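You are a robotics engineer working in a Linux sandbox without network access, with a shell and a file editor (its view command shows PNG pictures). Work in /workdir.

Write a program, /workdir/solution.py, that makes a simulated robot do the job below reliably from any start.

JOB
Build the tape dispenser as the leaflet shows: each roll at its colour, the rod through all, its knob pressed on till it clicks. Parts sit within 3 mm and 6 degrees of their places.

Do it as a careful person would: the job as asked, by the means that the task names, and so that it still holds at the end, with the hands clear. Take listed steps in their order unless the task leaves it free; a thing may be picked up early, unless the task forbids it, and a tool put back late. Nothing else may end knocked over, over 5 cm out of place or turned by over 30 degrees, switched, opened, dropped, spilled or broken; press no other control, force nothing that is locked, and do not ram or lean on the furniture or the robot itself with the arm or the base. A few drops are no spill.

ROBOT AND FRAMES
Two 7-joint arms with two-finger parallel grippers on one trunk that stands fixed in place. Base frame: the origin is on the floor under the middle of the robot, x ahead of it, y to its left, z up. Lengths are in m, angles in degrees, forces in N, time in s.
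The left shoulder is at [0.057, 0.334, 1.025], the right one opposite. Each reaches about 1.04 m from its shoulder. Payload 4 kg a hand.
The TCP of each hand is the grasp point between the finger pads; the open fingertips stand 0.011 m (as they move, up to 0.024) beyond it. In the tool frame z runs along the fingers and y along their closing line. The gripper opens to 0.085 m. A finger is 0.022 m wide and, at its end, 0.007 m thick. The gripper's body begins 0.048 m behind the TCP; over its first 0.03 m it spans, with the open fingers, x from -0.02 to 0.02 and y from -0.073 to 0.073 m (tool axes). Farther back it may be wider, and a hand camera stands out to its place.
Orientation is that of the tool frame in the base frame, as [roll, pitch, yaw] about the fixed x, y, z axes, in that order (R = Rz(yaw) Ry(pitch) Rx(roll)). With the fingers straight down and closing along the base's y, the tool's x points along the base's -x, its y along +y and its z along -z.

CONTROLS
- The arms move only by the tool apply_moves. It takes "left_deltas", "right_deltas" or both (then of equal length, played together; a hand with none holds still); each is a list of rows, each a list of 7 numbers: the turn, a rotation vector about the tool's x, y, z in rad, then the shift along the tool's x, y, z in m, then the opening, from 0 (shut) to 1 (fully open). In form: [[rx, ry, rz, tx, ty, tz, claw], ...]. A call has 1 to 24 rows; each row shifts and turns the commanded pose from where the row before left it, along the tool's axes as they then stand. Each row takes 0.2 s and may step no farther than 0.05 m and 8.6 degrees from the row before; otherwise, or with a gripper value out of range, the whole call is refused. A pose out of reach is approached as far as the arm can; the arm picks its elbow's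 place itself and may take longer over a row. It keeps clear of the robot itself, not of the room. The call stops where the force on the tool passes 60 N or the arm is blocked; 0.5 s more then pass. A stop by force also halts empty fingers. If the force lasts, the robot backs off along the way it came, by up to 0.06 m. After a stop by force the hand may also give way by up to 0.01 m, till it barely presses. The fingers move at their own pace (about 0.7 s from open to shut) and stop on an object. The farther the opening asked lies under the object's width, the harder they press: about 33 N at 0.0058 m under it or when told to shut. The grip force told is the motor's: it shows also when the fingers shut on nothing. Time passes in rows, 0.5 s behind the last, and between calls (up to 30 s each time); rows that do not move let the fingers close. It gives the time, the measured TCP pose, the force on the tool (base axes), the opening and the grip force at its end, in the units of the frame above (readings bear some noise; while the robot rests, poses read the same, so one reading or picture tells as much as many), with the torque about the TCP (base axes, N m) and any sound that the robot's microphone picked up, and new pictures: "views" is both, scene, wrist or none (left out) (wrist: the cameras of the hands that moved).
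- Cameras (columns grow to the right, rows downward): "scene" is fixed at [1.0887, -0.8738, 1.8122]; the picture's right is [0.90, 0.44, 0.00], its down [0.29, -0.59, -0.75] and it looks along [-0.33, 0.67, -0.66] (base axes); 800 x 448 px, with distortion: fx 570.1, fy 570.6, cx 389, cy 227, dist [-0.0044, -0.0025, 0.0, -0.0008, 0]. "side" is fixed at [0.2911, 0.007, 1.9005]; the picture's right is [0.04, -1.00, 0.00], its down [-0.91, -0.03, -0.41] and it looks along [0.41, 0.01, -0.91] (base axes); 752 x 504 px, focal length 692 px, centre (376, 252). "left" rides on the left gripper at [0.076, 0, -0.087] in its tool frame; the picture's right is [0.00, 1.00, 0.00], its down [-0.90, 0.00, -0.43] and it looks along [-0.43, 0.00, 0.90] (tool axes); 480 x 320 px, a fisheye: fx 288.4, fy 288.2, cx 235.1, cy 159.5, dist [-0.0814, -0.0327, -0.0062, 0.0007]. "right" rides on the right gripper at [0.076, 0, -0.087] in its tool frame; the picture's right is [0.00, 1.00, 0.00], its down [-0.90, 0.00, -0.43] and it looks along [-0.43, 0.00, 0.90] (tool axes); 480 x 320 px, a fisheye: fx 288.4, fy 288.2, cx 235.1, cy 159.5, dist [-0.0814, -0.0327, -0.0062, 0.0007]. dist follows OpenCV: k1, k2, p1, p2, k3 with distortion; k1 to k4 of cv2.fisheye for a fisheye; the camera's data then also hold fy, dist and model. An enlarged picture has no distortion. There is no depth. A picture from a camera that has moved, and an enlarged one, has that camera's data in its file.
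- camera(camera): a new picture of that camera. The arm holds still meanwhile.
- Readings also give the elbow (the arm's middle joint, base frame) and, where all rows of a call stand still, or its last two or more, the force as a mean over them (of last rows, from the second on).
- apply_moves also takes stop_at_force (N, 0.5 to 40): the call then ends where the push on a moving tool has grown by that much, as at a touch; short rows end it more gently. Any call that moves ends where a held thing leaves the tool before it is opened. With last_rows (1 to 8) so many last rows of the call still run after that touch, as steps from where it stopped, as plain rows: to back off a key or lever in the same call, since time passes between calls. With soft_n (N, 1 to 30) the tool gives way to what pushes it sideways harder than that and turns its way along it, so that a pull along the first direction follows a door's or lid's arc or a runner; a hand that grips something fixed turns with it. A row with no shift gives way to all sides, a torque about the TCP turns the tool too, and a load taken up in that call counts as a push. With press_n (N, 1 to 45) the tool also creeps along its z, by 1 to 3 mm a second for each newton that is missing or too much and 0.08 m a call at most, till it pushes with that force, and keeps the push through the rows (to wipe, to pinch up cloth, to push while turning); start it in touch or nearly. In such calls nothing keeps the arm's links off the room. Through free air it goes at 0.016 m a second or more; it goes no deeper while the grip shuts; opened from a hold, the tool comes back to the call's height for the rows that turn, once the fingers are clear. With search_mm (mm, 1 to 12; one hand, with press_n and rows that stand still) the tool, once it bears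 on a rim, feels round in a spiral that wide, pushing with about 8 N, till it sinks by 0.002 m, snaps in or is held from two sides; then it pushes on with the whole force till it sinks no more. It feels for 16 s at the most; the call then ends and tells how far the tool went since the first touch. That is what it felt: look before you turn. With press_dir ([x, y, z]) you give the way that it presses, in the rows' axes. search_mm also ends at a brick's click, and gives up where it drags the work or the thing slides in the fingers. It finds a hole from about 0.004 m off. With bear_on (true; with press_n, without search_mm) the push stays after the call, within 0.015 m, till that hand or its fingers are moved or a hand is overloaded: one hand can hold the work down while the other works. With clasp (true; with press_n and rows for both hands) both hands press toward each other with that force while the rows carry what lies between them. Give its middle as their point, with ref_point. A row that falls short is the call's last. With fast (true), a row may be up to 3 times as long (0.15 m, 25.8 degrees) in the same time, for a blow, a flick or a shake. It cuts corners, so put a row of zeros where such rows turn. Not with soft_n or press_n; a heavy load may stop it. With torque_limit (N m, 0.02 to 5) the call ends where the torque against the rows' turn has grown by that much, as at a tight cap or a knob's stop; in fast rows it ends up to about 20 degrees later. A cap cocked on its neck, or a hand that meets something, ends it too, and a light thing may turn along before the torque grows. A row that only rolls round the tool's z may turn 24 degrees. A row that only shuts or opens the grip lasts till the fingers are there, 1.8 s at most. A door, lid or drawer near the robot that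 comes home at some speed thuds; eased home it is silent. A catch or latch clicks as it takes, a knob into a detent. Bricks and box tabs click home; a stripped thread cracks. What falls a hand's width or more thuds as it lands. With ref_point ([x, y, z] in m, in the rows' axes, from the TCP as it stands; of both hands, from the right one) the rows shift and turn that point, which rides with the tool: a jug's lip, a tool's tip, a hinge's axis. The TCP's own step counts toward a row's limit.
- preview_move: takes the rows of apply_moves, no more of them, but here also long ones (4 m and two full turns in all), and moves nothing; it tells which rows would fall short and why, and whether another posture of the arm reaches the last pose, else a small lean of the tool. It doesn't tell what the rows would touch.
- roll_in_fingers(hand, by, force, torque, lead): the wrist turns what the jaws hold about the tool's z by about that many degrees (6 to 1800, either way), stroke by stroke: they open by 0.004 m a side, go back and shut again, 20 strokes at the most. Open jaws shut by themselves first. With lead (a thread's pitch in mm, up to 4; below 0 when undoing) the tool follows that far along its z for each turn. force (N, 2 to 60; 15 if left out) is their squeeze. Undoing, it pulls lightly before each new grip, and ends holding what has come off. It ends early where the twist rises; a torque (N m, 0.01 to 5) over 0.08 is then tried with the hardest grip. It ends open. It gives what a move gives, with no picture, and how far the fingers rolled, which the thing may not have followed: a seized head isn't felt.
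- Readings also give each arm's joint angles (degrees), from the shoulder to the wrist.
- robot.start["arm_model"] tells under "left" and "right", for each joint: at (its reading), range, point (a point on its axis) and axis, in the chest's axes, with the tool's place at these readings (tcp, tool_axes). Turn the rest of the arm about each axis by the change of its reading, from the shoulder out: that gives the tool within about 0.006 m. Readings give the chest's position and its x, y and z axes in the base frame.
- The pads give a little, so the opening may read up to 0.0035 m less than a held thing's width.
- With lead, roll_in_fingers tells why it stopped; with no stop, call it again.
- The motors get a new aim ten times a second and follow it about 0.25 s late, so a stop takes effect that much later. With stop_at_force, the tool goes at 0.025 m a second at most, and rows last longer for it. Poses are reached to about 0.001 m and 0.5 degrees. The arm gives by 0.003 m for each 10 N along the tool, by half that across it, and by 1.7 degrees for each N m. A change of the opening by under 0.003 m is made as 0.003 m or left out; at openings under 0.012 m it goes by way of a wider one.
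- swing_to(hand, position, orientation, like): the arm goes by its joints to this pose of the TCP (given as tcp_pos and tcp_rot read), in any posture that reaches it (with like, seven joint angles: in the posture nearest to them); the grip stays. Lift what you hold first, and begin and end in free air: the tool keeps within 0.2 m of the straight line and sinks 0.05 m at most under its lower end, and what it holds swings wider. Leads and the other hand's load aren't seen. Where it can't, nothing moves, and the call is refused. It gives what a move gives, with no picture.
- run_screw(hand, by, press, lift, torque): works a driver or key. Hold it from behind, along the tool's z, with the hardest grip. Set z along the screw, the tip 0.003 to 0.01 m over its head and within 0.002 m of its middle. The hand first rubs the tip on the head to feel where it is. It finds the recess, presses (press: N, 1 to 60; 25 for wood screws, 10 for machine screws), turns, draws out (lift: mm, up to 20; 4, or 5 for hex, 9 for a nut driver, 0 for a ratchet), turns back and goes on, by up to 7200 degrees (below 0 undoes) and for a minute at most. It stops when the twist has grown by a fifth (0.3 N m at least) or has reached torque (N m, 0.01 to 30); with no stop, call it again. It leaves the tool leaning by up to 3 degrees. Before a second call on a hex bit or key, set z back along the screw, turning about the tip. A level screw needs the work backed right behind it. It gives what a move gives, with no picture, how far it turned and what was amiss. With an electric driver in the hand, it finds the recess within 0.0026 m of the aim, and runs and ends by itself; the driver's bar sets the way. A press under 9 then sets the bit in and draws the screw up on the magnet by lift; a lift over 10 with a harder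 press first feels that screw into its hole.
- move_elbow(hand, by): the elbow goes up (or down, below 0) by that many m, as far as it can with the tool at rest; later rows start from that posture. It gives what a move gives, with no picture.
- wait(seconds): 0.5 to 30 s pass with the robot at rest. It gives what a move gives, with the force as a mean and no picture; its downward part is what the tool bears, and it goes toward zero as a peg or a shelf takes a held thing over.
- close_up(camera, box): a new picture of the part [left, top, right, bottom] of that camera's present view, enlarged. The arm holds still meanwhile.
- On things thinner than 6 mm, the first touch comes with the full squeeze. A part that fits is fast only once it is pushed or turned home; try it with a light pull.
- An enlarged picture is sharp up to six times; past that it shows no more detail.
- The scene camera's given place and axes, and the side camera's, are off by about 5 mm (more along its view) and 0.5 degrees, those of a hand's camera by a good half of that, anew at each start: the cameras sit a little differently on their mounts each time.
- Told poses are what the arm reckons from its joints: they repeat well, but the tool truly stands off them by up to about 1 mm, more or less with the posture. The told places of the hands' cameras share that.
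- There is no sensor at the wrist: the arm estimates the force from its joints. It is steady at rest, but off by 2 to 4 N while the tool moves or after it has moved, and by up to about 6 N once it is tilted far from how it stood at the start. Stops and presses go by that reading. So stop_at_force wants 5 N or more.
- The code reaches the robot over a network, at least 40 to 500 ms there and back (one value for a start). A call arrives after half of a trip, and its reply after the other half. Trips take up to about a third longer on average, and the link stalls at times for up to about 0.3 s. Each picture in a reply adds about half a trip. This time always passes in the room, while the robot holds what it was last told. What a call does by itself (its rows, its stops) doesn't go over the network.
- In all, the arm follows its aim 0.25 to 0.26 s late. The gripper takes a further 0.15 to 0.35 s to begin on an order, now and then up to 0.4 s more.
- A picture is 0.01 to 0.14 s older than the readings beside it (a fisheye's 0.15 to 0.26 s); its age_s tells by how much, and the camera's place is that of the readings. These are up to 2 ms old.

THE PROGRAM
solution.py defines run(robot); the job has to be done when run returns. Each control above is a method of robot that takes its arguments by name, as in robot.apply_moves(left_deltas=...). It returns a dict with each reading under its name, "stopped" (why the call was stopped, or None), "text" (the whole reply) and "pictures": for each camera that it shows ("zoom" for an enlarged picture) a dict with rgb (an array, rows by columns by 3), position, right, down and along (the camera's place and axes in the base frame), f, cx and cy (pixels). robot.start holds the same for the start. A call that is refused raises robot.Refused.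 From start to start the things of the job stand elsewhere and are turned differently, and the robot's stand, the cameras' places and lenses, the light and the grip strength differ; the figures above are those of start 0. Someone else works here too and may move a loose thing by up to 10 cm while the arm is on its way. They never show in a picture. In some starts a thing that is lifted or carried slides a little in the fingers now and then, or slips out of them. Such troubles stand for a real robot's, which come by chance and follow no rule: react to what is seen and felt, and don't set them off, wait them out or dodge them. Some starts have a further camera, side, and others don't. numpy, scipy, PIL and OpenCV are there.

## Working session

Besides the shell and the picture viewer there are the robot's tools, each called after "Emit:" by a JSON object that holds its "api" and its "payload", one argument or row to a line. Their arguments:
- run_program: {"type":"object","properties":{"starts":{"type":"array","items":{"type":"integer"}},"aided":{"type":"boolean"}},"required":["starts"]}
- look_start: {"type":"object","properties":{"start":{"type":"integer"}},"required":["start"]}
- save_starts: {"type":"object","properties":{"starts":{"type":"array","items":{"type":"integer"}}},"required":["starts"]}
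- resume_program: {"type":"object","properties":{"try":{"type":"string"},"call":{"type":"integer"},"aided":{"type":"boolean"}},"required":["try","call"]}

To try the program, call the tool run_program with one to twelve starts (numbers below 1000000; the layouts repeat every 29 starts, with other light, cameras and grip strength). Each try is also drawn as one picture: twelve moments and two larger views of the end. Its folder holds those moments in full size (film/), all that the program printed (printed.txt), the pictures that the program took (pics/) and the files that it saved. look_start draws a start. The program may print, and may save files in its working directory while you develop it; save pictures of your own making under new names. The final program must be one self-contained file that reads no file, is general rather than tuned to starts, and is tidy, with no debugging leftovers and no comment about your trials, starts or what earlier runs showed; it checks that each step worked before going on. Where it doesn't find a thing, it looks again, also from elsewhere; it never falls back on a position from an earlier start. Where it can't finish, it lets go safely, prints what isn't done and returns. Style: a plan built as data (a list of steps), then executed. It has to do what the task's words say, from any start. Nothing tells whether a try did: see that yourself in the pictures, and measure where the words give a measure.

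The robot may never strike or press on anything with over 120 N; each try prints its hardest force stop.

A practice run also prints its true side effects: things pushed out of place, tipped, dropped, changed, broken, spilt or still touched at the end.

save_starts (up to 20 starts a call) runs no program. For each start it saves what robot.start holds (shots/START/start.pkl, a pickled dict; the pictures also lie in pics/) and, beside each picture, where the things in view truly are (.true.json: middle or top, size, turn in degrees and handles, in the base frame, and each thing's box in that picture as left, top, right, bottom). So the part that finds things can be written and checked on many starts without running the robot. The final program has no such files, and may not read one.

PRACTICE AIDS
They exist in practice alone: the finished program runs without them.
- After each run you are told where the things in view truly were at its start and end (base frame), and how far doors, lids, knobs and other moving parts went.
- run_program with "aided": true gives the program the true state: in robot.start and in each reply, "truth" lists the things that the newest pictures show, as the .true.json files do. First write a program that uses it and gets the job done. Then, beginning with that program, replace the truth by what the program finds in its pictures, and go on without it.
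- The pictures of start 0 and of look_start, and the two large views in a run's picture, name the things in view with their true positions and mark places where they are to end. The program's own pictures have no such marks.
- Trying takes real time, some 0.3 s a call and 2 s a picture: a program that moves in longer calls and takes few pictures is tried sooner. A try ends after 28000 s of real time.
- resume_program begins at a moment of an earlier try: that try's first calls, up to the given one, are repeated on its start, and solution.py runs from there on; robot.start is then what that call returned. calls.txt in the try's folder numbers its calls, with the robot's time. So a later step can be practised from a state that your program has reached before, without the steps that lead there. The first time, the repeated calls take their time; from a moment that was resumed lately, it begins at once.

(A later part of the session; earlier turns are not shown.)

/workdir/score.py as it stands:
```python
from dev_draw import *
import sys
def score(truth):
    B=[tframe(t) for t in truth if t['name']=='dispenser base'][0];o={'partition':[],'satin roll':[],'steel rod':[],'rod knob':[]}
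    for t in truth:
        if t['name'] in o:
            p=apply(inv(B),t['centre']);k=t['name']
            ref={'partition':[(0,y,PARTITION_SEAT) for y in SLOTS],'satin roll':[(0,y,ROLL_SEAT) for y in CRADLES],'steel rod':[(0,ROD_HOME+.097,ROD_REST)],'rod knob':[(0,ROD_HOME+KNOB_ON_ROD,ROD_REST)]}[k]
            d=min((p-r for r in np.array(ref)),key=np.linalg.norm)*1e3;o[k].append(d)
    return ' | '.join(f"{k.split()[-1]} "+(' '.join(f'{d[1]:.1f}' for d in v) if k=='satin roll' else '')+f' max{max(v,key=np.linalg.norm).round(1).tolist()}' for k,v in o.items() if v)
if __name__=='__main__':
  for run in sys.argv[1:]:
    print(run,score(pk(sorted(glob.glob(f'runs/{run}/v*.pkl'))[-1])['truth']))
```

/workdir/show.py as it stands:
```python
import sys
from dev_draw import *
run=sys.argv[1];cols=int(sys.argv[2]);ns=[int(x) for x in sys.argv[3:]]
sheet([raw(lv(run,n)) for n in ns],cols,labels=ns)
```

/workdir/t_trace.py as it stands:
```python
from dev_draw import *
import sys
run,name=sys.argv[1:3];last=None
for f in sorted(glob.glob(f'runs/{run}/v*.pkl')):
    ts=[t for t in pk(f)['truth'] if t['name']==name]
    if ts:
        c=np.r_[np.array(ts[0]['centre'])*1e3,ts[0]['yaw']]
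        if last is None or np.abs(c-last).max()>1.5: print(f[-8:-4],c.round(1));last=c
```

Emit:
{"api": "run_program", "payload": {
  "starts": [39,40,41,42,43,44,45,46,47,48],
  "aided": true
}}

```text
start 39: the program ran to its end; ended at 541 s after 376 calls; force stops 0; side effects: none; picture: runs/030_start39/film.png
truly, at the start (base frame, m): dispenser base middle [0.744, 0.093, 0.752], turned -98.0 degrees; partition middle [0.722, 0.459, 0.771], turned -90.0 degrees; partition middle [0.722, 0.421, 0.771], turned -90.0 degrees; partition middle [0.722, 0.383, 0.771], turned -90.0 degrees; partition middle [0.722, 0.345, 0.771], turned -90.0 degrees; partition middle [0.722, 0.307, 0.771], turned -90.0 degrees; partition middle [0.722, 0.269, 0.771], turned -90.0 degrees; satin roll middle [0.738, -0.238, 0.772], turned -88.0 degrees; satin roll middle [0.732, -0.085, 0.772], turned -88.0 degrees; satin roll middle [0.739, -0.289, 0.772], turned -88.0 degrees; satin roll middle [0.736, -0.187, 0.772], turned -88.0 degrees; satin roll middle [0.734, -0.136, 0.772], turned -88.0 degrees; steel rod middle [0.641, -0.192, 0.758], turned -178.0 degrees; rod knob middle [0.63, 0.319, 0.755], turned 0.0 degrees; yellow t-shirt middle [0.778, -0.556, 0.77], its own corners (two of the hem, then the upper outer ends) [[0.767, -0.524, 0.749], [0.76, -0.55, 0.741], [0.692, -0.614, 0.741], [0.878, -0.529, 0.742]], the middle of its top edge [0.795, -0.6, 0.742], 21% lying open
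truly, at the end (base frame, m): dispenser base middle [0.746, 0.094, 0.752], turned -98.0 degrees; partition middle [0.734, 0.008, 0.775], turned -98.0 degrees; partition middle [0.739, 0.042, 0.775], turned -98.0 degrees; partition middle [0.744, 0.077, 0.775], turned -98.0 degrees; partition middle [0.748, 0.111, 0.775], turned -98.0 degrees; partition middle [0.753, 0.145, 0.775], turned -98.0 degrees; partition middle [0.758, 0.179, 0.775], turned -98.0 degrees; satin roll middle [0.756, 0.162, 0.782], turned -98.0 degrees; satin roll middle [0.751, 0.128, 0.782], turned -98.0 degrees; satin roll middle [0.746, 0.094, 0.782], turned -98.0 degrees; satin roll middle [0.742, 0.06, 0.782], turned -98.0 degrees; satin roll middle [0.736, 0.024, 0.782], turned -98.0 degrees; steel rod middle [0.744, 0.09, 0.785], turned 172.0 degrees; rod knob middle [0.759, 0.195, 0.785], turned -8.0 degrees; partition tray middle [0.687, 0.364, 0.748], turned -90.0 degrees; yellow t-shirt middle [0.778, -0.556, 0.77], its own corners (two of the hem, then the upper outer ends) [[0.767, -0.524, 0.749], [0.76, -0.55, 0.741], [0.692, -0.614, 0.741], [0.878, -0.529, 0.742]], the middle of its top edge [0.795, -0.6, 0.742], 21% lying open
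The dispenser is built.

start 40: the program ran to its end; ended at 549 s after 376 calls; force stops 0; side effects: none; picture: runs/030_start40/film.png
truly, at the start (base frame, m): dispenser base middle [0.716, 0.099, 0.752], turned -81.0 degrees; partition middle [0.728, 0.453, 0.771], turned -91.0 degrees; partition middle [0.728, 0.415, 0.771], turned -91.0 degrees; partition middle [0.727, 0.377, 0.771], turned -91.0 degrees; partition middle [0.726, 0.339, 0.771], turned -91.0 degrees; partition middle [0.725, 0.301, 0.771], turned -91.0 degrees; partition middle [0.724, 0.263, 0.771], turned -91.0 degrees; satin roll middle [0.716, -0.227, 0.772], turned -94.0 degrees; satin roll middle [0.726, -0.075, 0.772], turned -94.0 degrees; satin roll middle [0.713, -0.278, 0.772], turned -94.0 degrees; satin roll middle [0.719, -0.176, 0.772], turned -94.0 degrees; satin roll middle [0.722, -0.125, 0.772], turned -94.0 degrees; steel rod middle [0.624, -0.171, 0.758], turned 176.0 degrees; rod knob middle [0.634, 0.314, 0.755], turned -1.0 degrees; partition tray middle [0.691, 0.359, 0.748], turned -91.0 degrees
truly, at the end (base frame, m): dispenser base middle [0.719, 0.099, 0.752], turned -81.0 degrees; partition middle [0.732, 0.014, 0.775], turned -81.0 degrees; partition middle [0.727, 0.047, 0.775], turned -81.0 degrees; partition middle [0.721, 0.082, 0.775], turned -81.0 degrees; partition middle [0.716, 0.116, 0.775], turned -81.0 degrees; partition middle [0.711, 0.15, 0.775], turned -81.0 degrees; partition middle [0.705, 0.184, 0.775], turned -81.0 degrees; satin roll middle [0.708, 0.167, 0.782], turned -81.0 degrees; satin roll middle [0.714, 0.132, 0.782], turned -81.0 degrees; satin roll middle [0.719, 0.098, 0.782], turned -81.0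 degrees; satin roll middle [0.724, 0.065, 0.782], turned -81.0 degrees; satin roll middle [0.73, 0.03, 0.782], turned -81.0 degrees; steel rod middle [0.718, 0.095, 0.785], turned -171.0 degrees; rod knob middle [0.702, 0.2, 0.785], turned 9.0 degrees; partition tray middle [0.692, 0.36, 0.748], turned -91.0 degrees; yellow t-shirt middle [0.778, -0.556, 0.77], its own corners (two of the hem, then the upper outer ends) [[0.767, -0.524, 0.749], [0.76, -0.55, 0.741], [0.692, -0.614, 0.741], [0.878, -0.529, 0.742]], the middle of its top edge [0.795, -0.6, 0.742], 21% lying open
The dispenser is built.

start 41: the program ran to its end; ended at 573 s after 401 calls; force stops 0; side effects: none; picture: runs/030_start41/film.png
truly, at the start (base frame, m): dispenser base middle [0.745, 0.106, 0.752], turned -86.0 degrees; partition middle [0.735, 0.455, 0.771], turned -90.0 degrees; partition middle [0.735, 0.417, 0.771], turned -90.0 degrees; partition middle [0.735, 0.379, 0.771], turned -90.0 degrees; partition middle [0.735, 0.341, 0.771], turned -90.0 degrees; partition middle [0.735, 0.303, 0.771], turned -90.0 degrees; partition middle [0.735, 0.265, 0.771], turned -90.0 degrees; satin roll middle [0.74, -0.234, 0.772], turned -81.0 degrees; satin roll middle [0.716, -0.083, 0.772], turned -81.0 degrees; satin roll middle [0.749, -0.285, 0.772], turned -81.0 degrees; satin roll middle [0.732, -0.184, 0.772], turned -81.0 degrees; satin roll middle [0.724, -0.134, 0.772], turned -81.0 degrees; steel rod middle [0.638, -0.201, 0.758], turned -171.0 degrees; rod knob middle [0.643, 0.314, 0.755], turned 0.0 degrees; satin roll tray middle [0.694, -0.19, 0.749], turned -81.0 degrees
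truly, at the end (base frame, m): dispenser base middle [0.748, 0.105, 0.752], turned -86.0 degrees; partition middle [0.754, 0.019, 0.775], turned -86.0 degrees; partition middle [0.752, 0.053, 0.775], turned -86.0 degrees; partition middle [0.75, 0.088, 0.775], turned -86.0 degrees; partition middle [0.747, 0.123, 0.775], turned -86.0 degrees; partition middle [0.745, 0.157, 0.775], turned -86.0 degrees; partition middle [0.742, 0.192, 0.775], turned -86.0 degrees; satin roll middle [0.743, 0.175, 0.782], turned -86.0 degrees; satin roll middle [0.746, 0.14, 0.782], turned -86.0 degrees; satin roll middle [0.748, 0.105, 0.782], turned -86.0 degrees; satin roll middle [0.751, 0.071, 0.782], turned -86.0 degrees; satin roll middle [0.753, 0.036, 0.782], turned -86.0 degrees; steel rod middle [0.747, 0.101, 0.785], turned -176.0 degrees; rod knob middle [0.74, 0.206, 0.785], turned 4.0 degrees; partition tray middle [0.7, 0.357, 0.748], turned -90.0 degrees; yellow t-shirt middle [0.778, -0.556, 0.77], its own corners (two of the hem, then the upper outer ends) [[0.767, -0.524, 0.749], [0.76, -0.55, 0.741], [0.692, -0.614, 0.741], [0.878, -0.529, 0.742]], the middle of its top edge [0.795, -0.6, 0.742], 21% lying open
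roll onto mark 2: the red roll slipped out of the right hand
The dispenser is built.

start 42: the program ran to its end; ended at 782 s after 435 calls; force stops 0; side effects: none; picture: runs/030_start42/film.png
truly, at the start (base frame, m): dispenser base middle [0.711, -0.01, 0.752], turned -86.0 degrees; partition middle [0.735, 0.355, 0.771], turned -90.0 degrees; partition middle [0.735, 0.317, 0.771], turned -90.0 degrees; partition middle [0.735, 0.279, 0.771], turned -90.0 degrees; partition middle [0.735, 0.241, 0.771], turned -90.0 degrees; partition middle [0.735, 0.203, 0.771], turned -90.0 degrees; partition middle [0.735, 0.165, 0.771], turned -90.0 degrees; satin roll middle [0.733, -0.34, 0.772], turned -86.0 degrees; satin roll middle [0.721, -0.187, 0.772], turned -86.0 degrees; satin roll middle [0.736, -0.391, 0.772], turned -86.0 degrees; satin roll middle [0.729, -0.289, 0.772], turned -86.0 degrees; satin roll middle [0.725, -0.238, 0.772], turned -86.0 degrees; steel rod middle [0.634, -0.297, 0.758], turned -176.0 degrees; rod knob middle [0.643, 0.214, 0.755], turned 0.0 degrees; partition tray middle [0.7, 0.26, 0.748], turned -90.0 degrees; satin roll tray middle [0.69, -0.292, 0.749], turned -86.0 degrees
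truly, at the end (base frame, m): dispenser base middle [0.712, -0.011, 0.752], turned -86.0 degrees; partition middle [0.718, -0.097, 0.775], turned -87.0 degrees; partition middle [0.715, -0.062, 0.775], turned -87.0 degrees; partition middle [0.713, -0.028, 0.775], turned -86.0 degrees; partition middle [0.711, 0.006, 0.775], turned -86.0 degrees; partition middle [0.709, 0.041, 0.775], turned -86.0 degrees; partition middle [0.707, 0.075, 0.775], turned -87.0 degrees; satin roll middle [0.708, 0.059, 0.782], turned -86.0 degrees; satin roll middle [0.71, 0.024, 0.782], turned -86.0 degrees; satin roll middle [0.712, -0.011, 0.782], turned -86.0 degrees; satin roll middle [0.715, -0.045, 0.782], turned -86.0 degrees; satin roll middle [0.717, -0.08, 0.782], turned -86.0 degrees; steel rod middle [0.711, -0.015, 0.785], turned -176.0 degrees; rod knob middle [0.705, 0.091, 0.785], turned 3.0 degrees; satin roll tray middle [0.69, -0.292, 0.749], turned -86.0 degrees; partition tray middle [0.7, 0.261, 0.748], turned -90.0 degrees
find the parts: the colour marks cannot be read
The dispenser is built.

start 43: the program ran to its end; ended at 681 s after 370 calls; force stops 0; side effects: none; picture: runs/030_start43/film.png
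truly, at the start (base frame, m): dispenser base middle [0.741, 0.074, 0.752], turned -98.0 degrees; partition middle [0.697, 0.444, 0.771], turned -87.0 degrees; partition middle [0.7, 0.406, 0.771], turned -87.0 degrees; partition middle [0.702, 0.368, 0.771], turned -87.0 degrees; partition middle [0.704, 0.33, 0.771], turned -87.0 degrees; partition middle [0.706, 0.292, 0.771], turned -87.0 degrees; partition middle [0.708, 0.254, 0.771], turned -87.0 degrees; satin roll middle [0.701, -0.246, 0.772], turned -88.0 degrees; satin roll middle [0.696, -0.093, 0.772], turned -88.0 degrees; satin roll middle [0.702, -0.297, 0.772], turned -88.0 degrees; satin roll middle [0.699, -0.195, 0.772], turned -88.0 degrees; satin roll middle [0.698, -0.144, 0.772], turned -88.0 degrees; steel rod middle [0.604, -0.199, 0.758], turned -178.0 degrees; rod knob middle [0.614, 0.298, 0.755], turned 3.0 degrees; satin roll tray middle [0.661, -0.196, 0.749], turned -88.0 degrees; partition tray middle [0.668, 0.347, 0.748], turned -87.0 degrees
truly, at the end (base frame, m): dispenser base middle [0.743, 0.075, 0.752], turned -97.0 degrees; partition middle [0.733, -0.01, 0.775], turned -97.0 degrees; partition middle [0.737, 0.024, 0.775], turned -97.0 degrees; partition middle [0.741, 0.058, 0.775], turned -97.0 degrees; partition middle [0.746, 0.092, 0.775], turned -97.0 degrees; partition middle [0.75, 0.127, 0.775], turned -97.0 degrees; partition middle [0.754, 0.161, 0.775], turned -97.0 degrees; satin roll middle [0.752, 0.145, 0.782], turned -97.0 degrees; satin roll middle [0.748, 0.11, 0.782], turned -97.0 degrees; satin roll middle [0.743, 0.075, 0.782], turned -97.0 degrees; satin roll middle [0.739, 0.041, 0.782], turned -97.0 degrees; satin roll middle [0.735,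 0.006, 0.782], turned -97.0 degrees; steel rod middle [0.742, 0.072, 0.785], turned 173.0 degrees; rod knob middle [0.756, 0.177, 0.785], turned -8.0 degrees; partition tray middle [0.668, 0.346, 0.748], turned -87.0 degrees; yellow t-shirt middle [0.778, -0.556, 0.77], its own corners (two of the hem, then the upper outer ends) [[0.767, -0.524, 0.749], [0.76, -0.55, 0.741], [0.692, -0.614, 0.741], [0.878, -0.529, 0.742]], the middle of its top edge [0.795, -0.6, 0.742], 21% lying open
The dispenser is built.

start 44: the program ran to its end; ended at 643 s after 364 calls; force stops 0; side effects: none; picture: runs/030_start44/film.png
truly, at the start (base frame, m): dispenser base middle [0.717, 0.07, 0.752], turned -81.0 degrees; partition middle [0.673, 0.455, 0.771], turned -75.0 degrees; partition middle [0.683, 0.418, 0.771], turned -75.0 degrees; partition middle [0.693, 0.381, 0.771], turned -75.0 degrees; partition middle [0.702, 0.345, 0.771], turned -75.0 degrees; partition middle [0.712, 0.308, 0.771], turned -75.0 degrees; partition middle [0.722, 0.271, 0.771], turned -75.0 degrees; satin roll middle [0.737, -0.243, 0.772], turned -89.0 degrees; satin roll middle [0.735, -0.09, 0.772], turned -89.0 degrees; satin roll middle [0.738, -0.294, 0.772], turned -89.0 degrees; satin roll middle [0.736, -0.192, 0.772], turned -89.0 degrees; satin roll middle [0.736, -0.141, 0.772], turned -89.0 degrees; steel rod middle [0.641, -0.194, 0.758], turned -179.0 degrees; rod knob middle [0.621, 0.295, 0.755], turned 15.0 degrees; satin roll tray middle [0.698, -0.193, 0.749], turned -89.0 degrees
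truly, at the end (base frame, m): dispenser base middle [0.72, 0.07, 0.752], turned -82.0 degrees; partition middle [0.733, -0.016, 0.775], turned -82.0 degrees; partition middle [0.727, 0.019, 0.775], turned -82.0 degrees; partition middle [0.722, 0.053, 0.775], turned -82.0 degrees; partition middle [0.718, 0.087, 0.775], turned -82.0 degrees; partition middle [0.713, 0.121, 0.775], turned -82.0 degrees; partition middle [0.708, 0.155, 0.775], turned -82.0 degrees; satin roll middle [0.71, 0.137, 0.782], turned -82.0 degrees; satin roll middle [0.715, 0.104, 0.782], turned -82.0 degrees; satin roll middle [0.72, 0.07, 0.782], turned -82.0 degrees; satin roll middle [0.725, 0.035, 0.782], turned -82.0 degrees; satin roll middle [0.73, 0.001, 0.782], turned -82.0 degrees; steel rod middle [0.719, 0.066, 0.785], turned -172.0 degrees; rod knob middle [0.704, 0.17, 0.785], turned 8.0 degrees; partition tray middle [0.664, 0.354, 0.748], turned -75.0 degrees; yellow t-shirt middle [0.778, -0.556, 0.77], its own corners (two of the hem, then the upper outer ends) [[0.767, -0.524, 0.749], [0.76, -0.55, 0.741], [0.692, -0.614, 0.741], [0.878, -0.529, 0.742]], the middle of its top edge [0.795, -0.6, 0.742], 21% lying open
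The dispenser is built.

start 45: the program ran to its end; ended at 544 s after 365 calls; force stops 0; side effects: none; picture: runs/030_start45/film.png
truly, at the start (base frame, m): dispenser base middle [0.759, 0.085, 0.752], turned -88.0 degrees; partition middle [0.713, 0.446, 0.771], turned -88.0 degrees; partition middle [0.714, 0.408, 0.771], turned -88.0 degrees; partition middle [0.715, 0.37, 0.771], turned -88.0 degrees; partition middle [0.716, 0.332, 0.771], turned -88.0 degrees; partition middle [0.717, 0.294, 0.771], turned -88.0 degrees; partition middle [0.718, 0.256, 0.771], turned -88.0 degrees; satin roll middle [0.729, -0.24, 0.772], turned -75.0 degrees; satin roll middle [0.688, -0.092, 0.772], turned -75.0 degrees; satin roll middle [0.743, -0.289, 0.772], turned -75.0 degrees; satin roll middle [0.716, -0.19, 0.772], turned -75.0 degrees; satin roll middle [0.702, -0.141, 0.772], turned -75.0 degrees; steel rod middle [0.624, -0.217, 0.758], turned -165.0 degrees; rod knob middle [0.625, 0.303, 0.755], turned 2.0 degrees; satin roll tray middle [0.679, -0.201, 0.749], turned -75.0 degrees; partition tray middle [0.68, 0.35, 0.748], turned -88.0 degrees
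truly, at the end (base frame, m): dispenser base middle [0.762, 0.083, 0.752], turned -88.0 degrees; partition middle [0.765, -0.003, 0.775], turned -88.0 degrees; partition middle [0.764, 0.032, 0.775], turned -88.0 degrees; partition middle [0.762, 0.066, 0.775], turned -88.0 degrees; partition middle [0.761, 0.101, 0.775], turned -88.0 degrees; partition middle [0.76, 0.135, 0.775], turned -88.0 degrees; partition middle [0.759, 0.17, 0.775], turned -88.0 degrees; satin roll middle [0.759, 0.153, 0.782], turned -88.0 degrees; satin roll middle [0.76, 0.118, 0.782], turned -88.0 degrees; satin roll middle [0.762, 0.083, 0.782], turned -88.0 degrees; satin roll middle [0.763, 0.048, 0.782], turned -88.0 degrees; satin roll middle [0.765, 0.014, 0.782], turned -88.0 degrees; steel rod middle [0.761, 0.08, 0.785], turned -178.0 degrees; rod knob middle [0.757, 0.186, 0.785], turned 2.0 degrees; partition tray middle [0.681, 0.35, 0.748], turned -88.0 degrees; yellow t-shirt middle [0.778, -0.556, 0.77], its own corners (two of the hem, then the upper outer ends) [[0.767, -0.524, 0.749], [0.76, -0.55, 0.741], [0.692, -0.614, 0.741], [0.878, -0.529, 0.742]], the middle of its top edge [0.795, -0.6, 0.742], 21% lying open
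The dispenser is built.

start 46: the program ran to its end; ended at 1140 s after 721 calls; force stops 0; side effects: none; picture: runs/030_start46/film.png
truly, at the start (base frame, m): dispenser base middle [0.723, -0.004, 0.752], turned -101.0 degrees; partition middle [0.714, 0.359, 0.771], turned -97.0 degrees; partition middle [0.709, 0.321, 0.771], turned -97.0 degrees; partition middle [0.705, 0.283, 0.771], turned -97.0 degrees; partition middle [0.701, 0.245, 0.771], turned -97.0 degrees; partition middle [0.696, 0.208, 0.771], turned -97.0 degrees; partition middle [0.692, 0.17, 0.771], turned -97.0 degrees; satin roll middle [0.709, -0.331, 0.772], turned -96.0 degrees; satin roll middle [0.723, -0.178, 0.772], turned -96.0 degrees; satin roll middle [0.704, -0.381, 0.772], turned -96.0 degrees; satin roll middle [0.713, -0.28, 0.772], turned -96.0 degrees; satin roll middle [0.718, -0.229, 0.772], turned -96.0 degrees; steel rod middle [0.619, -0.272, 0.758], turned 174.0 degrees; rod knob middle [0.607, 0.229, 0.755], turned -7.0 degrees; satin roll tray middle [0.675, -0.276, 0.749], turned -96.0 degrees; partition tray middle [0.668, 0.268, 0.748], turned -97.0 degrees
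truly, at the end (base frame, m): dispenser base middle [0.75, -0.01, 0.752], turned -95.0 degrees; partition middle [0.742, -0.095, 0.775], turned -95.0 degrees; partition middle [0.745, -0.061, 0.775], turned -95.0 degrees; partition middle [0.748, -0.027, 0.775], turned -95.0 degrees; partition middle [0.751, 0.008, 0.775], turned -95.0 degrees; partition middle [0.754, 0.042, 0.775], turned -95.0 degrees; partition middle [0.757, 0.077, 0.775], turned -95.0 degrees; satin roll middle [0.756, 0.06, 0.782], turned -95.0 degrees; satin roll middle [0.753, 0.024, 0.782], turned -95.0 degrees; satin roll middle [0.75, -0.01, 0.782], turned -95.0 degrees; satin roll middle [0.747, -0.045, 0.782], turned -95.0 degrees; satin roll middle [0.744, -0.079, 0.782], turned -95.0 degrees; steel rod middle [0.748, -0.013, 0.785], turned 175.0 degrees; rod knob middle [0.757, 0.093, 0.785], turned 179.0 degrees; satin roll tray middle [0.675, -0.276, 0.749], turned -96.0 degrees; partition tray middle [0.668, 0.268, 0.748], turned -97.0 degrees
partition into slot 6: the partition does not go in
partition into slot 6: the partition does not go in
partition into slot 6: the partition does not go in
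partition into slot 6: the partition does not go in
partition into slot 6: the partition does not go in
partition into slot 6: the partition does not go in
partition into slot 6: the partition does not go in
roll onto mark 3: the yellow roll slipped out of the right hand
The dispenser is built.

start 47: the program ran to its end; ended at 642 s after 381 calls; force stops 0; side effects: none; picture: runs/030_start47/film.png
truly, at the start (base frame, m): dispenser base middle [0.705, 0.096, 0.752], turned -80.0 degrees; partition middle [0.737, 0.453, 0.771], turned -91.0 degrees; partition middle [0.737, 0.415, 0.771], turned -91.0 degrees; partition middle [0.736, 0.377, 0.771], turned -91.0 degrees; partition middle [0.736, 0.339, 0.771], turned -91.0 degrees; partition middle [0.736, 0.301, 0.771], turned -91.0 degrees; partition middle [0.735, 0.263, 0.771], turned -91.0 degrees; satin roll middle [0.72, -0.226, 0.772], turned -94.0 degrees; satin roll middle [0.73, -0.074, 0.772], turned -94.0 degrees; satin roll middle [0.717, -0.277, 0.772], turned -94.0 degrees; satin roll middle [0.723, -0.175, 0.772], turned -94.0 degrees; satin roll middle [0.727, -0.125, 0.772], turned -94.0 degrees; steel rod middle [0.628, -0.17, 0.758], turned 176.0 degrees; rod knob middle [0.644, 0.313, 0.755], turned -1.0 degrees; satin roll tray middle [0.685, -0.173, 0.749], turned -94.0 degrees
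truly, at the end (base frame, m): dispenser base middle [0.708, 0.095, 0.752], turned -80.0 degrees; partition middle [0.723, 0.009, 0.775], turned -80.0 degrees; partition middle [0.717, 0.044, 0.775], turned -80.0 degrees; partition middle [0.711, 0.077, 0.775], turned -80.0 degrees; partition middle [0.705, 0.111, 0.775], turned -80.0 degrees; partition middle [0.699, 0.145, 0.775], turned -80.0 degrees; partition middle [0.693, 0.179, 0.775], turned -80.0 degrees; satin roll middle [0.696, 0.162, 0.782], turned -80.0 degrees; satin roll middle [0.702, 0.129, 0.782], turned -80.0 degrees; satin roll middle [0.708, 0.094, 0.782], turned -80.0 degrees; satin roll middle [0.714, 0.06, 0.782], turned -80.0 degrees; satin roll middle [0.72, 0.027, 0.782], turned -80.0 degrees; steel rod middle [0.707, 0.091, 0.785], turned -170.0 degrees; rod knob middle [0.688, 0.195, 0.785], turned 10.0 degrees; partition tray middle [0.701, 0.359, 0.748], turned -91.0 degrees; yellow t-shirt middle [0.778, -0.556, 0.77], its own corners (two of the hem, then the upper outer ends) [[0.767, -0.524, 0.749], [0.76, -0.55, 0.741], [0.692, -0.614, 0.741], [0.878, -0.529, 0.742]], the middle of its top edge [0.795, -0.6, 0.742], 21% lying open
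The dispenser is built.

start 48: the program ran to its end; ended at 544 s after 366 calls; force stops 0; side effects: none; picture: runs/030_start48/film.png
truly, at the start (base frame, m): dispenser base middle [0.723, 0.109, 0.752], turned -91.0 degrees; partition middle [0.735, 0.455, 0.771], turned -90.0 degrees; partition middle [0.735, 0.417, 0.771], turned -90.0 degrees; partition middle [0.735, 0.379, 0.771], turned -90.0 degrees; partition middle [0.735, 0.341, 0.771], turned -90.0 degrees; partition middle [0.735, 0.303, 0.771], turned -90.0 degrees; partition middle [0.735, 0.265, 0.771], turned -90.0 degrees; satin roll middle [0.706, -0.244, 0.772], turned -89.0 degrees; satin roll middle [0.704, -0.091, 0.772], turned -89.0 degrees; satin roll middle [0.706, -0.295, 0.772], turned -89.0 degrees; satin roll middle [0.705, -0.193, 0.772], turned -89.0 degrees; satin roll middle [0.704, -0.142, 0.772], turned -89.0 degrees; steel rod middle [0.61, -0.195, 0.758], turned -179.0 degrees; rod knob middle [0.643, 0.314, 0.755], turned 0.0 degrees; satin roll tray middle [0.666, -0.194, 0.749], turned -89.0 degrees
truly, at the end (base frame, m): dispenser base middle [0.726, 0.11, 0.752], turned -90.0 degrees; partition middle [0.725, 0.023, 0.775], turned -90.0 degrees; partition middle [0.725, 0.058, 0.775], turned -91.0 degrees; partition middle [0.726, 0.092, 0.775], turned -90.0 degrees; partition middle [0.726, 0.127, 0.775], turned -90.0 degrees; partition middle [0.726, 0.162, 0.775], turned -90.0 degrees; partition middle [0.726, 0.196, 0.775], turned -90.0 degrees; satin roll middle [0.726, 0.179, 0.782], turned -90.0 degrees; satin roll middle [0.726, 0.145, 0.782], turned -90.0 degrees; satin roll middle [0.726, 0.11, 0.782], turned -90.0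 degrees; satin roll middle [0.726, 0.075, 0.782], turned -90.0 degrees; satin roll middle [0.726, 0.04, 0.782], turned -90.0 degrees; steel rod middle [0.725, 0.107, 0.785], turned 180.0 degrees; rod knob middle [0.725, 0.213, 0.785], turned -1.0 degrees; partition tray middle [0.7, 0.359, 0.748], turned -90.0 degrees; yellow t-shirt middle [0.778, -0.556, 0.77], its own corners (two of the hem, then the upper outer ends) [[0.767, -0.524, 0.749], [0.76, -0.55, 0.741], [0.692, -0.614, 0.741], [0.878, -0.529, 0.742]], the middle of its top edge [0.795, -0.6, 0.742], 21% lying open
The dispenser is built.
```

```bash
cd /workdir && python score.py 030_start{39,40,41,42,43,44,45,46,47,48} | cut -c1-170; grep -n -A52 "STEP.*slot 6" runs/030_start46/log.txt | grep -v "track_load" | cut -c1-190; python t_trace.py 030_start46 'dispenser base'
```

```text
030_start39 partition  max[0.1, -0.9, 0.0] | roll -0.7 -0.3 0.0 0.5 -1.3 max[-0.2, -1.3, 0.0] | rod  max[-1.4, -1.5, 0.0] | knob  max[-1.2, -1.4, 0.0]
030_start40 partition  max[-0.5, 0.8, 0.0] | roll -0.5 -1.3 -1.0 0.3 -0.5 max[0.2, -1.3, 0.0] | rod  max[-1.6, -1.0, 0.0] | knob  max[-1.0, -0.8, 0.0]
030_start41 partition  max[0.8, 0.3, 0.0] | roll 0.8 0.4 0.0 0.6 0.2 max[0.6, 0.6, 0.0] | rod  max[-1.3, -1.2, 0.0] | knob  max[-0.9, -1.9, 0.0]
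030_start42 partition  max[1.0, -0.6, 0.0] | roll 0.7 0.4 0.0 0.6 0.2 max[0.9, 0.7, 0.0] | rod  max[-1.3, -1.2, 0.0] | knob  max[0.1, -1.0, 0.0]
030_start43 partition  max[0.4, 1.2, 0.0] | roll 1.2 0.6 0.0 0.5 -0.1 max[0.4, 1.2, 0.0] | rod  max[-0.6, -0.3, 0.0] | knob  max[0.5, -0.4, 0.0]
030_start44 partition  max[0.9, -0.2, 0.0] | roll -1.7 -0.3 0.0 -0.7 -0.3 max[-0.6, -1.7, 0.0] | rod  max[-1.5, -1.1, 0.0] | knob  max[-1.9, -2.0, 0.0]
030_start45 partition  max[0.2, 1.0, 0.0] | roll 0.7 0.3 0.0 -0.3 0.3 max[-0.6, 0.7, 0.0] | rod  max[-1.1, -0.2, 0.0] | knob  max[-1.4, -0.1, 0.0]
030_start46 partition  max[-0.6, 1.4, 0.0] | roll 0.9 -0.6 0.0 -0.4 0.1 max[-0.1, 0.9, 0.0] | rod  max[-1.7, -0.4, 0.0] | knob  max[-2.0, -0.0, 0.0]
030_start47 partition  max[-0.2, -1.4, 0.0] | roll -1.3 -0.2 -1.0 -0.8 0.3 max[-0.2, -1.3, 0.0] | rod  max[-1.7, -1.0, 0.0] | knob  max[-2.3, -1.3, 0.0]
030_start48 partition  max[-1.0, -0.2, 0.0] | roll -0.4 0.3 0.0 -0.3 -0.6 max[0.0, -0.6, 0.0] | rod  max[-1.0, -0.3, 0.0] | knob  max[-1.0, -0.2, 0.0]
189:STEP #143 partition into slot 6
190-    #144 t227.5 apply l p [709.9 362.4 852.7] F [1.7, -0.3, 0.7] w 0.024 q [-14  43 -15  88  14  25   0]
191-  #145 f65 v[47] pick_up partition 0.98/0.92/92 d [-2.1 -2.9 -0.4 -0.1 -0.4 -0.8] err [ 0.1  0.4 -0.4] yaw 0.5 tilt 0
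192-    #146 t229.2 apply l p [708.1 360.3 843.8] F [1.9, 0.1, 2.9] w 0.024 q [-14  44 -15  89  14  24   0]
193-    #147 t231.8 feel l p [708.  360.3 797.9] F [1.9, 1.5, 2.2] w 0.024 q [-13  48 -13  90  15  18  -1]
194-  #148 f66 v[48] has_stayed partition 0.99/0.85/152 d [ 0.2  0.3  0.5 -0.1 -0.5 -0.1] err [0.3 0.8 0.1] yaw 0.4 tilt 0
195-    #149 t233.4 apply l p [708.1 360.2 797.9] F [2.2, 0.0, 1.5] w 0.006 q [-14  48 -14  91  15  18   0]
196-    #150 t235.0 apply l p [708.3 360.2 823.1] F [1.9, 1.5, 0.5] w 0.006 q [-14  46 -15  90  14  21   0]
197-    #151 t236.8 apply l p [708.7 359.7 879.3] F [2.1, -1.3, 2.7] w 0.006 q [-16  41 -18  87  15  28   0]
198-    #152 t239.5 apply l p [651.5 116.  879.4] F [2.2, 1.0, 1.2] w 0.006 q [ 20  38  -4  92  18  27 -26]
199-    #153 t241.7 apply l p [615.2 -71.2 878.7] F [1.5, -0.7, 1.0] w 0.006 q [ 42  45   0  76  19  39 -44]
200-  #154 f67 v[49] track_base base 0.89/0.80/330 d [ 0.3 -0.4 -0.1  0.   0.  -0.1] err [0.4 0.7 0.1] yaw 0.1 tilt 0
207-    #156 t244.2 apply l p [700.6 -88.  875.2] F [1.3, -1.2, 1.2] w 0.006 q [ 40  53   2  63  21  38 -42]
208-    #157 t246.0 apply l p [700.4 -87.5 822. ] F [0.6, 0.6, 0.1] w 0.006 q [ 41  57   4  66  21  31 -44]
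209-    #158 t247.3 feel l p [701.2 -87.6 817.7] F [2.4, -1.1, 2.1] w 0.006 q [ 41  57   5  66  21  30 -45] stopped in row 3 (left hand): the force on the tool changed by as much as was aske
210-    #159 t249.2 apply l p [700.6 -87.6 875.8] F [1.9, 1.1, 1.7] w 0.006 q [ 40  53   3  64  20  36 -41]
211-    #160 t251.0 apply l p [614.9 -71.2 880.8] F [1.6, 1.6, 4.1] w 0.006 q [ 42  45   1  76  18  39 -42]
212-  #161 f74 v[51] track_base base 0.90/0.82/331 d [ 1.5 -0.3  0.2  0.   0.   0.3] err [0.9 0.2 0.4] yaw 0.5 tilt 0
219-    #163 t253.2 apply l p [615.1 -71.3 883.1] F [0.9, -0.5, 2.3] w 0.006 q [ 42  45   1  75  18  39 -42]
220-    #164 t255.0 apply l p [699.3 -87.8 876.5] F [1.3, 1.0, 2.7] w 0.006 q [ 42  52   6  67  21  33 -45]
221-    #165 t256.8 apply l p [699.2 -87.8 822.7] F [1.2, -1.4, 1.1] w 0.006 q [ 44  56   9  69  22  26 -48]
222-    #166 t258.2 feel l p [699.8 -88.3 815.6] F [1.8, -0.4, 2.3] w 0.006 q [ 44  57  10  70  22  25 -49] stopped in row 4 (left hand): the force on the tool changed by as much as was aske
223-    #167 t260.0 apply l p [699.3 -88.1 876.4] F [0.9, 1.0, 1.7] w 0.006 q [ 43  52   7  67  21  32 -45]
224-    #168 t261.8 apply l p [617.2 -72.2 883.2] F [2.4, 0.8, 2.9] w 0.006 q [ 42  45   2  74  17  40 -42]
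225-  #169 f81 v[53] track_base base 0.85/0.75/316 d [ 0.9 -0.2 -0.1  0.   0.   0.3] err [ 0.8 -0.2  0.3] yaw -0.3 tilt 0
232-    #171 t264.4 apply l p [703.6 -88.5 877.1] F [1.7, 1.9, 2.4] w 0.006 q [ 42  53   6  65  20  35 -43]
233-    #172 t266.2 apply l p [703.7 -89.4 824.1] F [1.6, 0.3, 2.3] w 0.006 q [ 43  57   8  67  20  29 -45]
234-    #173 t267.7 feel l p [703.7 -89.6 816.7] F [0.1, 0.4, 3.5] w 0.006 q [ 43  58   9  67  20  28 -46] stopped in row 4 (left hand): the force on the tool changed by as much as was asked
235-SAY partition into slot 6: the partition does not go in
236-  state 1
237-    #174 t269.5 apply l p [703.9 -88.9 877.3] F [0.8, -0.1, 2.2] w 0.006 q [ 42  53   7  65  19  34 -43]
238-    #175 t273.1 apply l p [709.2 360.4 882.2] F [2.5, 0.1, 1.7] w 0.006 q [-16  41 -18  87  13  29   2]
239-    #176 t277.5 feel l p [709.7 360.  802.9] F [1.0, -0.4, 1.8] w 0.006 q [-14  48 -14  90  14  18   1] stopped in row 6 (left hand): the force on the tool changed by as much as was aske
240-    #177 t279.3 apply l p [709.8 360.  802.9] F [1.1, -0.4, 1.6] w 0.0159 q [-14  48 -14  90  14  18   1]
241-    #178 t280.9 apply l p [709.1 360.2 849.5] F [2.7, 1.4, 1.9] w 0.0159 q [-15  44 -16  89  13  24   2]
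v001 [ 723.   -4.  752. -101.]
v041 [ 725.   -4.  752. -101.]
v053 [ 727.   -5.  752. -100.]
v067 [729.  -7. 752. -99.]
v079 [731.  -7. 752. -99.]
v081 [733.  -7. 752. -99.]
v093 [736.  -7. 752. -98.]
v097 [738.  -7. 752. -98.]
v109 [740.  -8. 752. -97.]
v121 [742.  -9. 752. -96.]
v125 [744. -11. 752. -95.]
v139 [746. -10. 752. -95.]
v202 [750. -10. 752. -95.]
```

```bash
cd /workdir && grep -n -B14 -m1 "cannot be read" runs/030_start42/log.txt | cut -c1-200
```

```text
48-  #41 f6 v[15, 16, 17, 18, 19] best_fit rod 0.90/0.66/33 d [-0.2  1.  -0.3  0.   0.  -0.3] err [-0.1 -0.2 -0.3] yaw 0.3 tilt 90
49-  #41 f7 v[15, 16, 17, 18, 19] best_fit rod 0.44/0.08/13 d [-0.5 -0.4  0.8  0.   0.   2.5] err [ -62.1 -164.     0.8] yaw -50.6 tilt 90
50-  #41 f8 v[15, 16, 17, 18, 19] best_fit rod 0.37/0.06/13 d [-1.9  0.6 -1.6  0.   0.  -3.6] err [-56.6 -24.6  -1.6] yaw 36.5 tilt 90
51-  #41 f9 v[15, 16, 17, 18, 19] best_fit rod 0.90/0.66/33 d [ 0.4  0.7 -0.3  0.   0.  -0.3] err [-0.1 -0.2 -0.3] yaw 0.3 tilt 90
52-  #41 f10 v[15, 16, 17, 18, 19] best_fit rod 0.90/0.66/33 d [-0.  0. -0.  0.  0. -0.] err [-0.1 -0.2 -0.4] yaw 0.3 tilt 90
53-    #42 t91.3 apply r p [ 480.7 -460.3 1030.3] F [1.4, 0.0, -0.6] w 0.0853 q [-35   5 -12 110 -13  43  32]
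54-    #43 t95.4 apply l p [638.5  -8.8 925.3] F [-0.6, -0.9, 1.8] w 0.0853 q [ 37  41   1  74  19  47 -48]
55-  #44 search v[20] base 0.5s 0.81 [711  -9 740   0   0   4] err [0.5 0.8 0. ] yaw | 0.55 [ 710   18  740    0    0 -176] err [-1.  28.5  0. ] y|
56-    #45 t98.1 apply l p [641.   -8.1 897.8] F [-0.7, -1.4, 1.2] w 0.0853 q [ 38  43   2  77  20  41 -50]
57-  #46 search v[21] base 0.5s 0.79 [ 711   -9  740    0    0 -177] err [-0.3  1.   0. ] y| 0.55 [ 710   14  740    0    0 -176] err [-0.9 23.5  0. ] y|
58-  #46 f11 v[21] best_fit base 0.85/0.75/287 d [-0.2 -1.4 -0.   0.   0.   0.1] err [-0.3 -0.4 -0. ] yaw -0.4 tilt 0
59-  #46 f12 v[21] best_fit base 0.44/0.10/149 d [-1.1 -2.   0.5  0.   0.  -0.6] err [-1.8 21.5  0.5] yaw -0.5 tilt 0
60-  #46 f13 v[21] best_fit base 0.48/0.26/161 d [ 1.6  0.3 -0.   0.   0.  -0.1] err [14.1  0.4 -0. ] yaw -0.6 tilt 0
61-  #46 f14 v[21] best_fit base 0.85/0.75/287 d [-0.9 -1.2 -0.   0.   0.  -0. ] err [-0.3 -0.4 -0. ] yaw -0.4 tilt 0
62:SAY find the parts: the colour marks cannot be read
```

```bash
cd /workdir && sed -n '165,209p' runs/030_start46/log.txt | grep -E "track_load|feel|track_base" | cut -c1-150; grep -E "feel l|track_load" runs/030_start46/log.txt | awk '/track_load/{if(!($3 in s)){s[$3]=1;print}; next} {print}' | sed -n '1,60p' | cut -c1-140 | head -44; python show.py 030_start46 3 49 50 51
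```

```text
    #128 t203.1 feel l p [705.5 322.5 797.5] F [0.8, 0.5, 2.9] w 0.024 q [ -7  49 -12  86  13  26  -3]
  #135 f57 v[44] track_base base 0.95/0.90/407 d [ 0.4  0.2 -0.   0.   0.   0.2] err [0.2 0.2 0.2] yaw 0.2 tilt 0
  #136 f58 v[45] track_load partition 0.98/0.61/83 d [ 0.2 -0.   0.7  0.  -0.1 -0.1] err [ 0.6 -0.1 -1. ] yaw 0.0 tilt 0
  #136 f59 v[45] track_load partition 0.90/0.31/83 d [ 0.9 -0.   2.4  0.   4.  -0.1] err [ 1.2 -0.2  0.7] yaw 0.0 tilt 0
  #136 f60 v[45] track_load partition 0.91/0.31/83 d [ 0.7 -0.1 10.2  0.   4.4 -0.1] err [ 1.1 -0.1  0.5] yaw 0.0 tilt 0
  #136 f61 v[45] track_load partition 0.98/0.59/83 d [ 0.2 -0.1  8.7  0.  -0.1 -0. ] err [ 0.6 -0.1 -1. ] yaw 0.0 tilt 0
  #136 f62 v[45] track_load partition 0.98/0.24/85 d [ 0.9 -0.1 17.8  0.1  1.3 -0.1] err [ 1.2 -0.2  0.1] yaw 0.0 tilt 0
  #136 f63 v[45] track_load partition 0.79/0.04/62 d [ 1.1 -0.1 16.9  0.1  3.5 -0.1] err [ 1.5 -0.2 -0.7] yaw -0.0 tilt 0
    #139 t218.8 feel l p [712.2 -54.6 802.2] F [1.8, 0.1, 1.3] w 0.006 q [ 32  62  -4  52  15  48 -31]
    #147 t231.8 feel l p [708.  360.3 797.9] F [1.9, 1.5, 2.2] w 0.024 q [-13  48 -13  90  15  18  -1]
  #154 f67 v[49] track_base base 0.89/0.80/330 d [ 0.3 -0.4 -0.1  0.   0.  -0.1] err [0.4 0.7 0.1] yaw 0.1 tilt 0
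  #155 f68 v[50] track_load partition 0.86/0.37/83 d [ 0.2 -0.   1.7  0.   4.8  0. ] err [-0.3 -0.3  1.1] yaw 0.2 tilt 0
  #155 f69 v[50] track_load partition 0.89/0.79/87 d [ 0.6 -0.   3.3  0.   6.5 -0. ] err [ 0.1 -0.4  2.7] yaw 0.2 tilt 0
  #155 f70 v[50] track_load partition 0.86/0.21/76 d [-0.4 -0.1  7.5  0.   1.9  0. ] err [-0.8 -0.2 -1.2] yaw 0.2 tilt 0
  #155 f71 v[50] track_load partition 0.89/0.79/87 d [ 0.6 -0.  11.3  0.   6.6 -0. ] err [ 0.1 -0.4  2.6] yaw 0.2 tilt 0
  #155 f72 v[50] track_load partition 0.86/0.21/76 d [-0.5 -0.1 15.3  0.   2.2  0. ] err [-1.  -0.2 -1.4] yaw 0.2 tilt 0
  #155 f73 v[50] track_load partition 0.78/0.04/61 d [ 2.5 -0.1 15.   0.   2.8 -0. ] err [ 1.9 -0.7 -1.7] yaw 0.2 tilt 0
    #158 t247.3 feel l p [701.2 -87.6 817.7] F [2.4, -1.1, 2.1] w 0.006 q [ 41  57   5  66  21  30 -45] stopped in row 3 (left hand): the force on the
    #50 t91.7 feel l p [688.6 170.9 798.8] F [1.1, 0.0, 1.2] w 0.0243 q [ 14  48  -4  85  14  28 -20]
  #58 f18 v[25] track_load partition 0.95/0.88/79 d [-0.1 -0.  -0.5 -0.   0.1 -0.2] err [ 0.1  1.  -0.2] yaw 0.3 tilt 0
    #61 t105.8 feel l p [736.7  82.1 803.5] F [1.1, 0.7, 2.3] w 0.006 q [ 19  56  -6  66  14  39 -20]
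    #69 t117.5 feel l p [693.3 209.6 798.5] F [2.6, 2.1, 2.1] w 0.0237 q [  8  48  -5  86  13  26 -15]
  #77 f28 v[30] track_load partition 0.97/0.93/77 d [-0.3 -0.  -3.5  0.  -0.3 -0. ] err [-0.   0.7 -0.2] yaw 0.3 tilt 0
    #81 t133.9 feel l p [731.7  47.5 806.5] F [2.1, 1.4, 1.8] w 0.006 q [ 22  57  -5  63  13  41 -22]
    #89 t145.9 feel l p [697.8 247.4 798. ] F [1.6, 0.0, 1.1] w 0.0243 q [  3  48  -7  87  14  26 -12]
  #97 f38 v[35] track_load partition 0.96/0.45/80 d [-0.8 -0.   0.2 -0.   0.2 -0.2] err [ 0.2  0.3 -0.4] yaw -0.2 tilt 0
    #100 t161.1 feel l p [725.2  13.9 802.7] F [0.2, -0.2, 2.1] w 0.006 q [ 26  59  -5  60  15  43 -27]
    #108 t173.5 feel l p [701.2 284.7 797.7] F [0.9, -1.0, 2.3] w 0.024 q [ -2  48 -10  86  12  26  -6]
  #116 f48 v[40] track_load partition 0.99/0.96/72 d [-0.4 -0.  -5.7  0.   0.  -0.1] err [-0.1  0.5 -0.8] yaw -0.1 tilt 0
    #120 t190.5 feel l p [718.4 -20.2 808.2] F [0.9, 0.1, 2.7] w 0.006 q [ 29  60  -4  57  14  45 -28]
    #128 t203.1 feel l p [705.5 322.5 797.5] F [0.8, 0.5, 2.9] w 0.024 q [ -7  49 -12  86  13  26  -3]
  #136 f58 v[45] track_load partition 0.98/0.61/83 d [ 0.2 -0.   0.7  0.  -0.1 -0.1] err [ 0.6 -0.1 -1. ] yaw 0.0 tilt 0
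    #139 t218.8 feel l p [712.2 -54.6 802.2] F [1.8, 0.1, 1.3] w 0.006 q [ 32  62  -4  52  15  48 -31]
    #147 t231.8 feel l p [708.  360.3 797.9] F [1.9, 1.5, 2.2] w 0.024 q [-13  48 -13  90  15  18  -1]
  #155 f68 v[50] track_load partition 0.86/0.37/83 d [ 0.2 -0.   1.7  0.   4.8  0. ] err [-0.3 -0.3  1.1] yaw 0.2 tilt 0
    #158 t247.3 feel l p [701.2 -87.6 817.7] F [2.4, -1.1, 2.1] w 0.006 q [ 41  57   5  66  21  30 -45] stopped in row 3 (left hand): the fo
  #162 f75 v[52] track_load partition 0.84/0.05/70 d [-0.7 -0.1 -3.9  0.   4.4  0. ] err [-0.5 -0.2  0.5] yaw -0.1 tilt 1
    #166 t258.2 feel l p [699.8 -88.3 815.6] F [1.8, -0.4, 2.3] w 0.006 q [ 44  57  10  70  22  25 -49] stopped in row 4 (left hand): the fo
  #170 f82 v[54] track_load partition 0.86/0.20/68 d [-0.6 -0.  -5.1  0.   0.9 -0.1] err [-0.1 -0.1 -0.3] yaw 0.3 tilt 1
    #173 t267.7 feel l p [703.7 -89.6 816.7] F [0.1, 0.4, 3.5] w 0.006 q [ 43  58   9  67  20  28 -46] stopped in row 4 (left hand): the for
    #176 t277.5 feel l p [709.7 360.  802.9] F [1.0, -0.4, 1.8] w 0.006 q [-14  48 -14  90  14  18   1] stopped in row 6 (left hand): the fo
    #194 t308.6 feel l p [709.8 359.3 797.6] F [2.2, 0.4, 1.1] w 0.024 q [-10  48  -8  91   2  17  10]
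  #202 f97 v[64] track_load partition 0.86/0.05/79 d [-0.9 -0.   0.9  0.   4.  -0. ] err [0.1 0.5 0.2] yaw -0.1 tilt 1
    #205 t324.7 feel l p [705.3 -89.5 811.5] F [1.6, 1.0, 3.9] w 0.006 q [ 47  58  17  67   7  26 -38] stopped in row 4 (left hand): the for
  #209 f104 v[66] track_load partition 0.87/0.20/77 d [-0.9 -0.  -0.2  0.   0.9 -0. ] err [ 0.1  0.2 -0.9] yaw -0.0 tilt 1
    #212 t334.4 feel l p [704.1 -89.6 811.3] F [0.9, 1.9, 3.9] w 0.006 q [ 47  58  17  67   7  27 -38] stopped in row 4 (left hand): the for
  #216 f111 v[68] track_load partition 0.86/0.20/77 d [-0.9 -0.  -0.1  0.   0.9 -0.1] err [-0.   0.2 -0.3] yaw 0.2 tilt 1
    #219 t343.9 feel l p [708.  -91.  811.9] F [1.7, 1.5, 1.8] w 0.006 q [ 46  59  16  65   6  28 -37] stopped in row 4 (left hand): the for
    #222 t353.4 feel l p [709.6 359.6 798. ] F [1.3, 0.4, 3.9] w 0.006 q [-10  48  -8  91   4  17   9]
    #240 t385.4 feel l p [709.7 360.2 797.8] F [1.4, 0.3, 0.4] w 0.024 q [-8 48 -4 90 -8 18 20]
  #248 f126 v[78] track_load partition 0.88/0.20/77 d [-1.2 -0.  -0.5  0.   1.4 -0.1] err [-0.7  0.4 -0.8] yaw -0.5 tilt 0
    #251 t401.1 feel l p [708.2 -92.4 811.2] F [1.4, -1.6, 3.3] w 0.006 q [ 49  60  22  66  -1  27 -33] stopped in row 5 (left hand): the fo
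  #255 f133 v[80] track_load partition 0.89/0.20/78 d [-1.  -0.  -0.5  0.   0.8 -0. ] err [ 0.2  0.3 -0.9] yaw -0.1 tilt 0
    #258 t410.7 feel l p [708.5 -91.1 809.8] F [0.9, 1.3, 0.5] w 0.006 q [ 50  60  22  67   0  25 -34] stopped in row 4 (left hand): the for
  #262 f140 v[82] track_load partition 0.87/0.05/78 d [-0.8 -0.   0.2  0.   1.5 -0. ] err [-0.5  0.3 -0. ] yaw 0.2 tilt 0
    #265 t420.4 feel l p [712.8 -92.1 811.1] F [1.4, -0.8, 5.5] w 0.006 q [ 49  60  22  65   0  28 -34] stopped in row 5 (left hand): the fo
    #268 t429.6 feel l p [710.3 360.8 809.8] F [2.3, 0.3, 3.0] w 0.006 q [-10  47  -7  90  -2  19  15] stopped in row 5 (left hand): the for
    #286 t461.3 feel l p [706.1 360.3 797.9] F [2.9, 0.4, 3.4] w 0.024 q [ -5  47   1  92 -21  17  31]
  #294 f155 v[92] track_load partition 0.86/0.05/78 d [-0.4 -0.  -0.1  0.   2.4 -0. ] err [ 0.4 -0.2  0.2] yaw 0.2 tilt 1
    #297 t477.2 feel l p [712.8 -90.7 811.3] F [2.4, 0.1, 2.4] w 0.006 q [ 52  61  29  64 -14  30 -25] stopped in row 4 (left hand): the for
  #301 f162 v[94] track_load partition 0.88/0.20/77 d [-0.4 -0.  -0.5  0.   1.1 -0. ] err [-0.4  0.5 -0.3] yaw 0.4 tilt 0
    #304 t486.9 feel l p [713.4 -90.7 810.3] F [1.2, -1.1, 1.9] w 0.006 q [ 52  61  29  64 -13  29 -26] stopped in row 5 (left hand): the fo
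```

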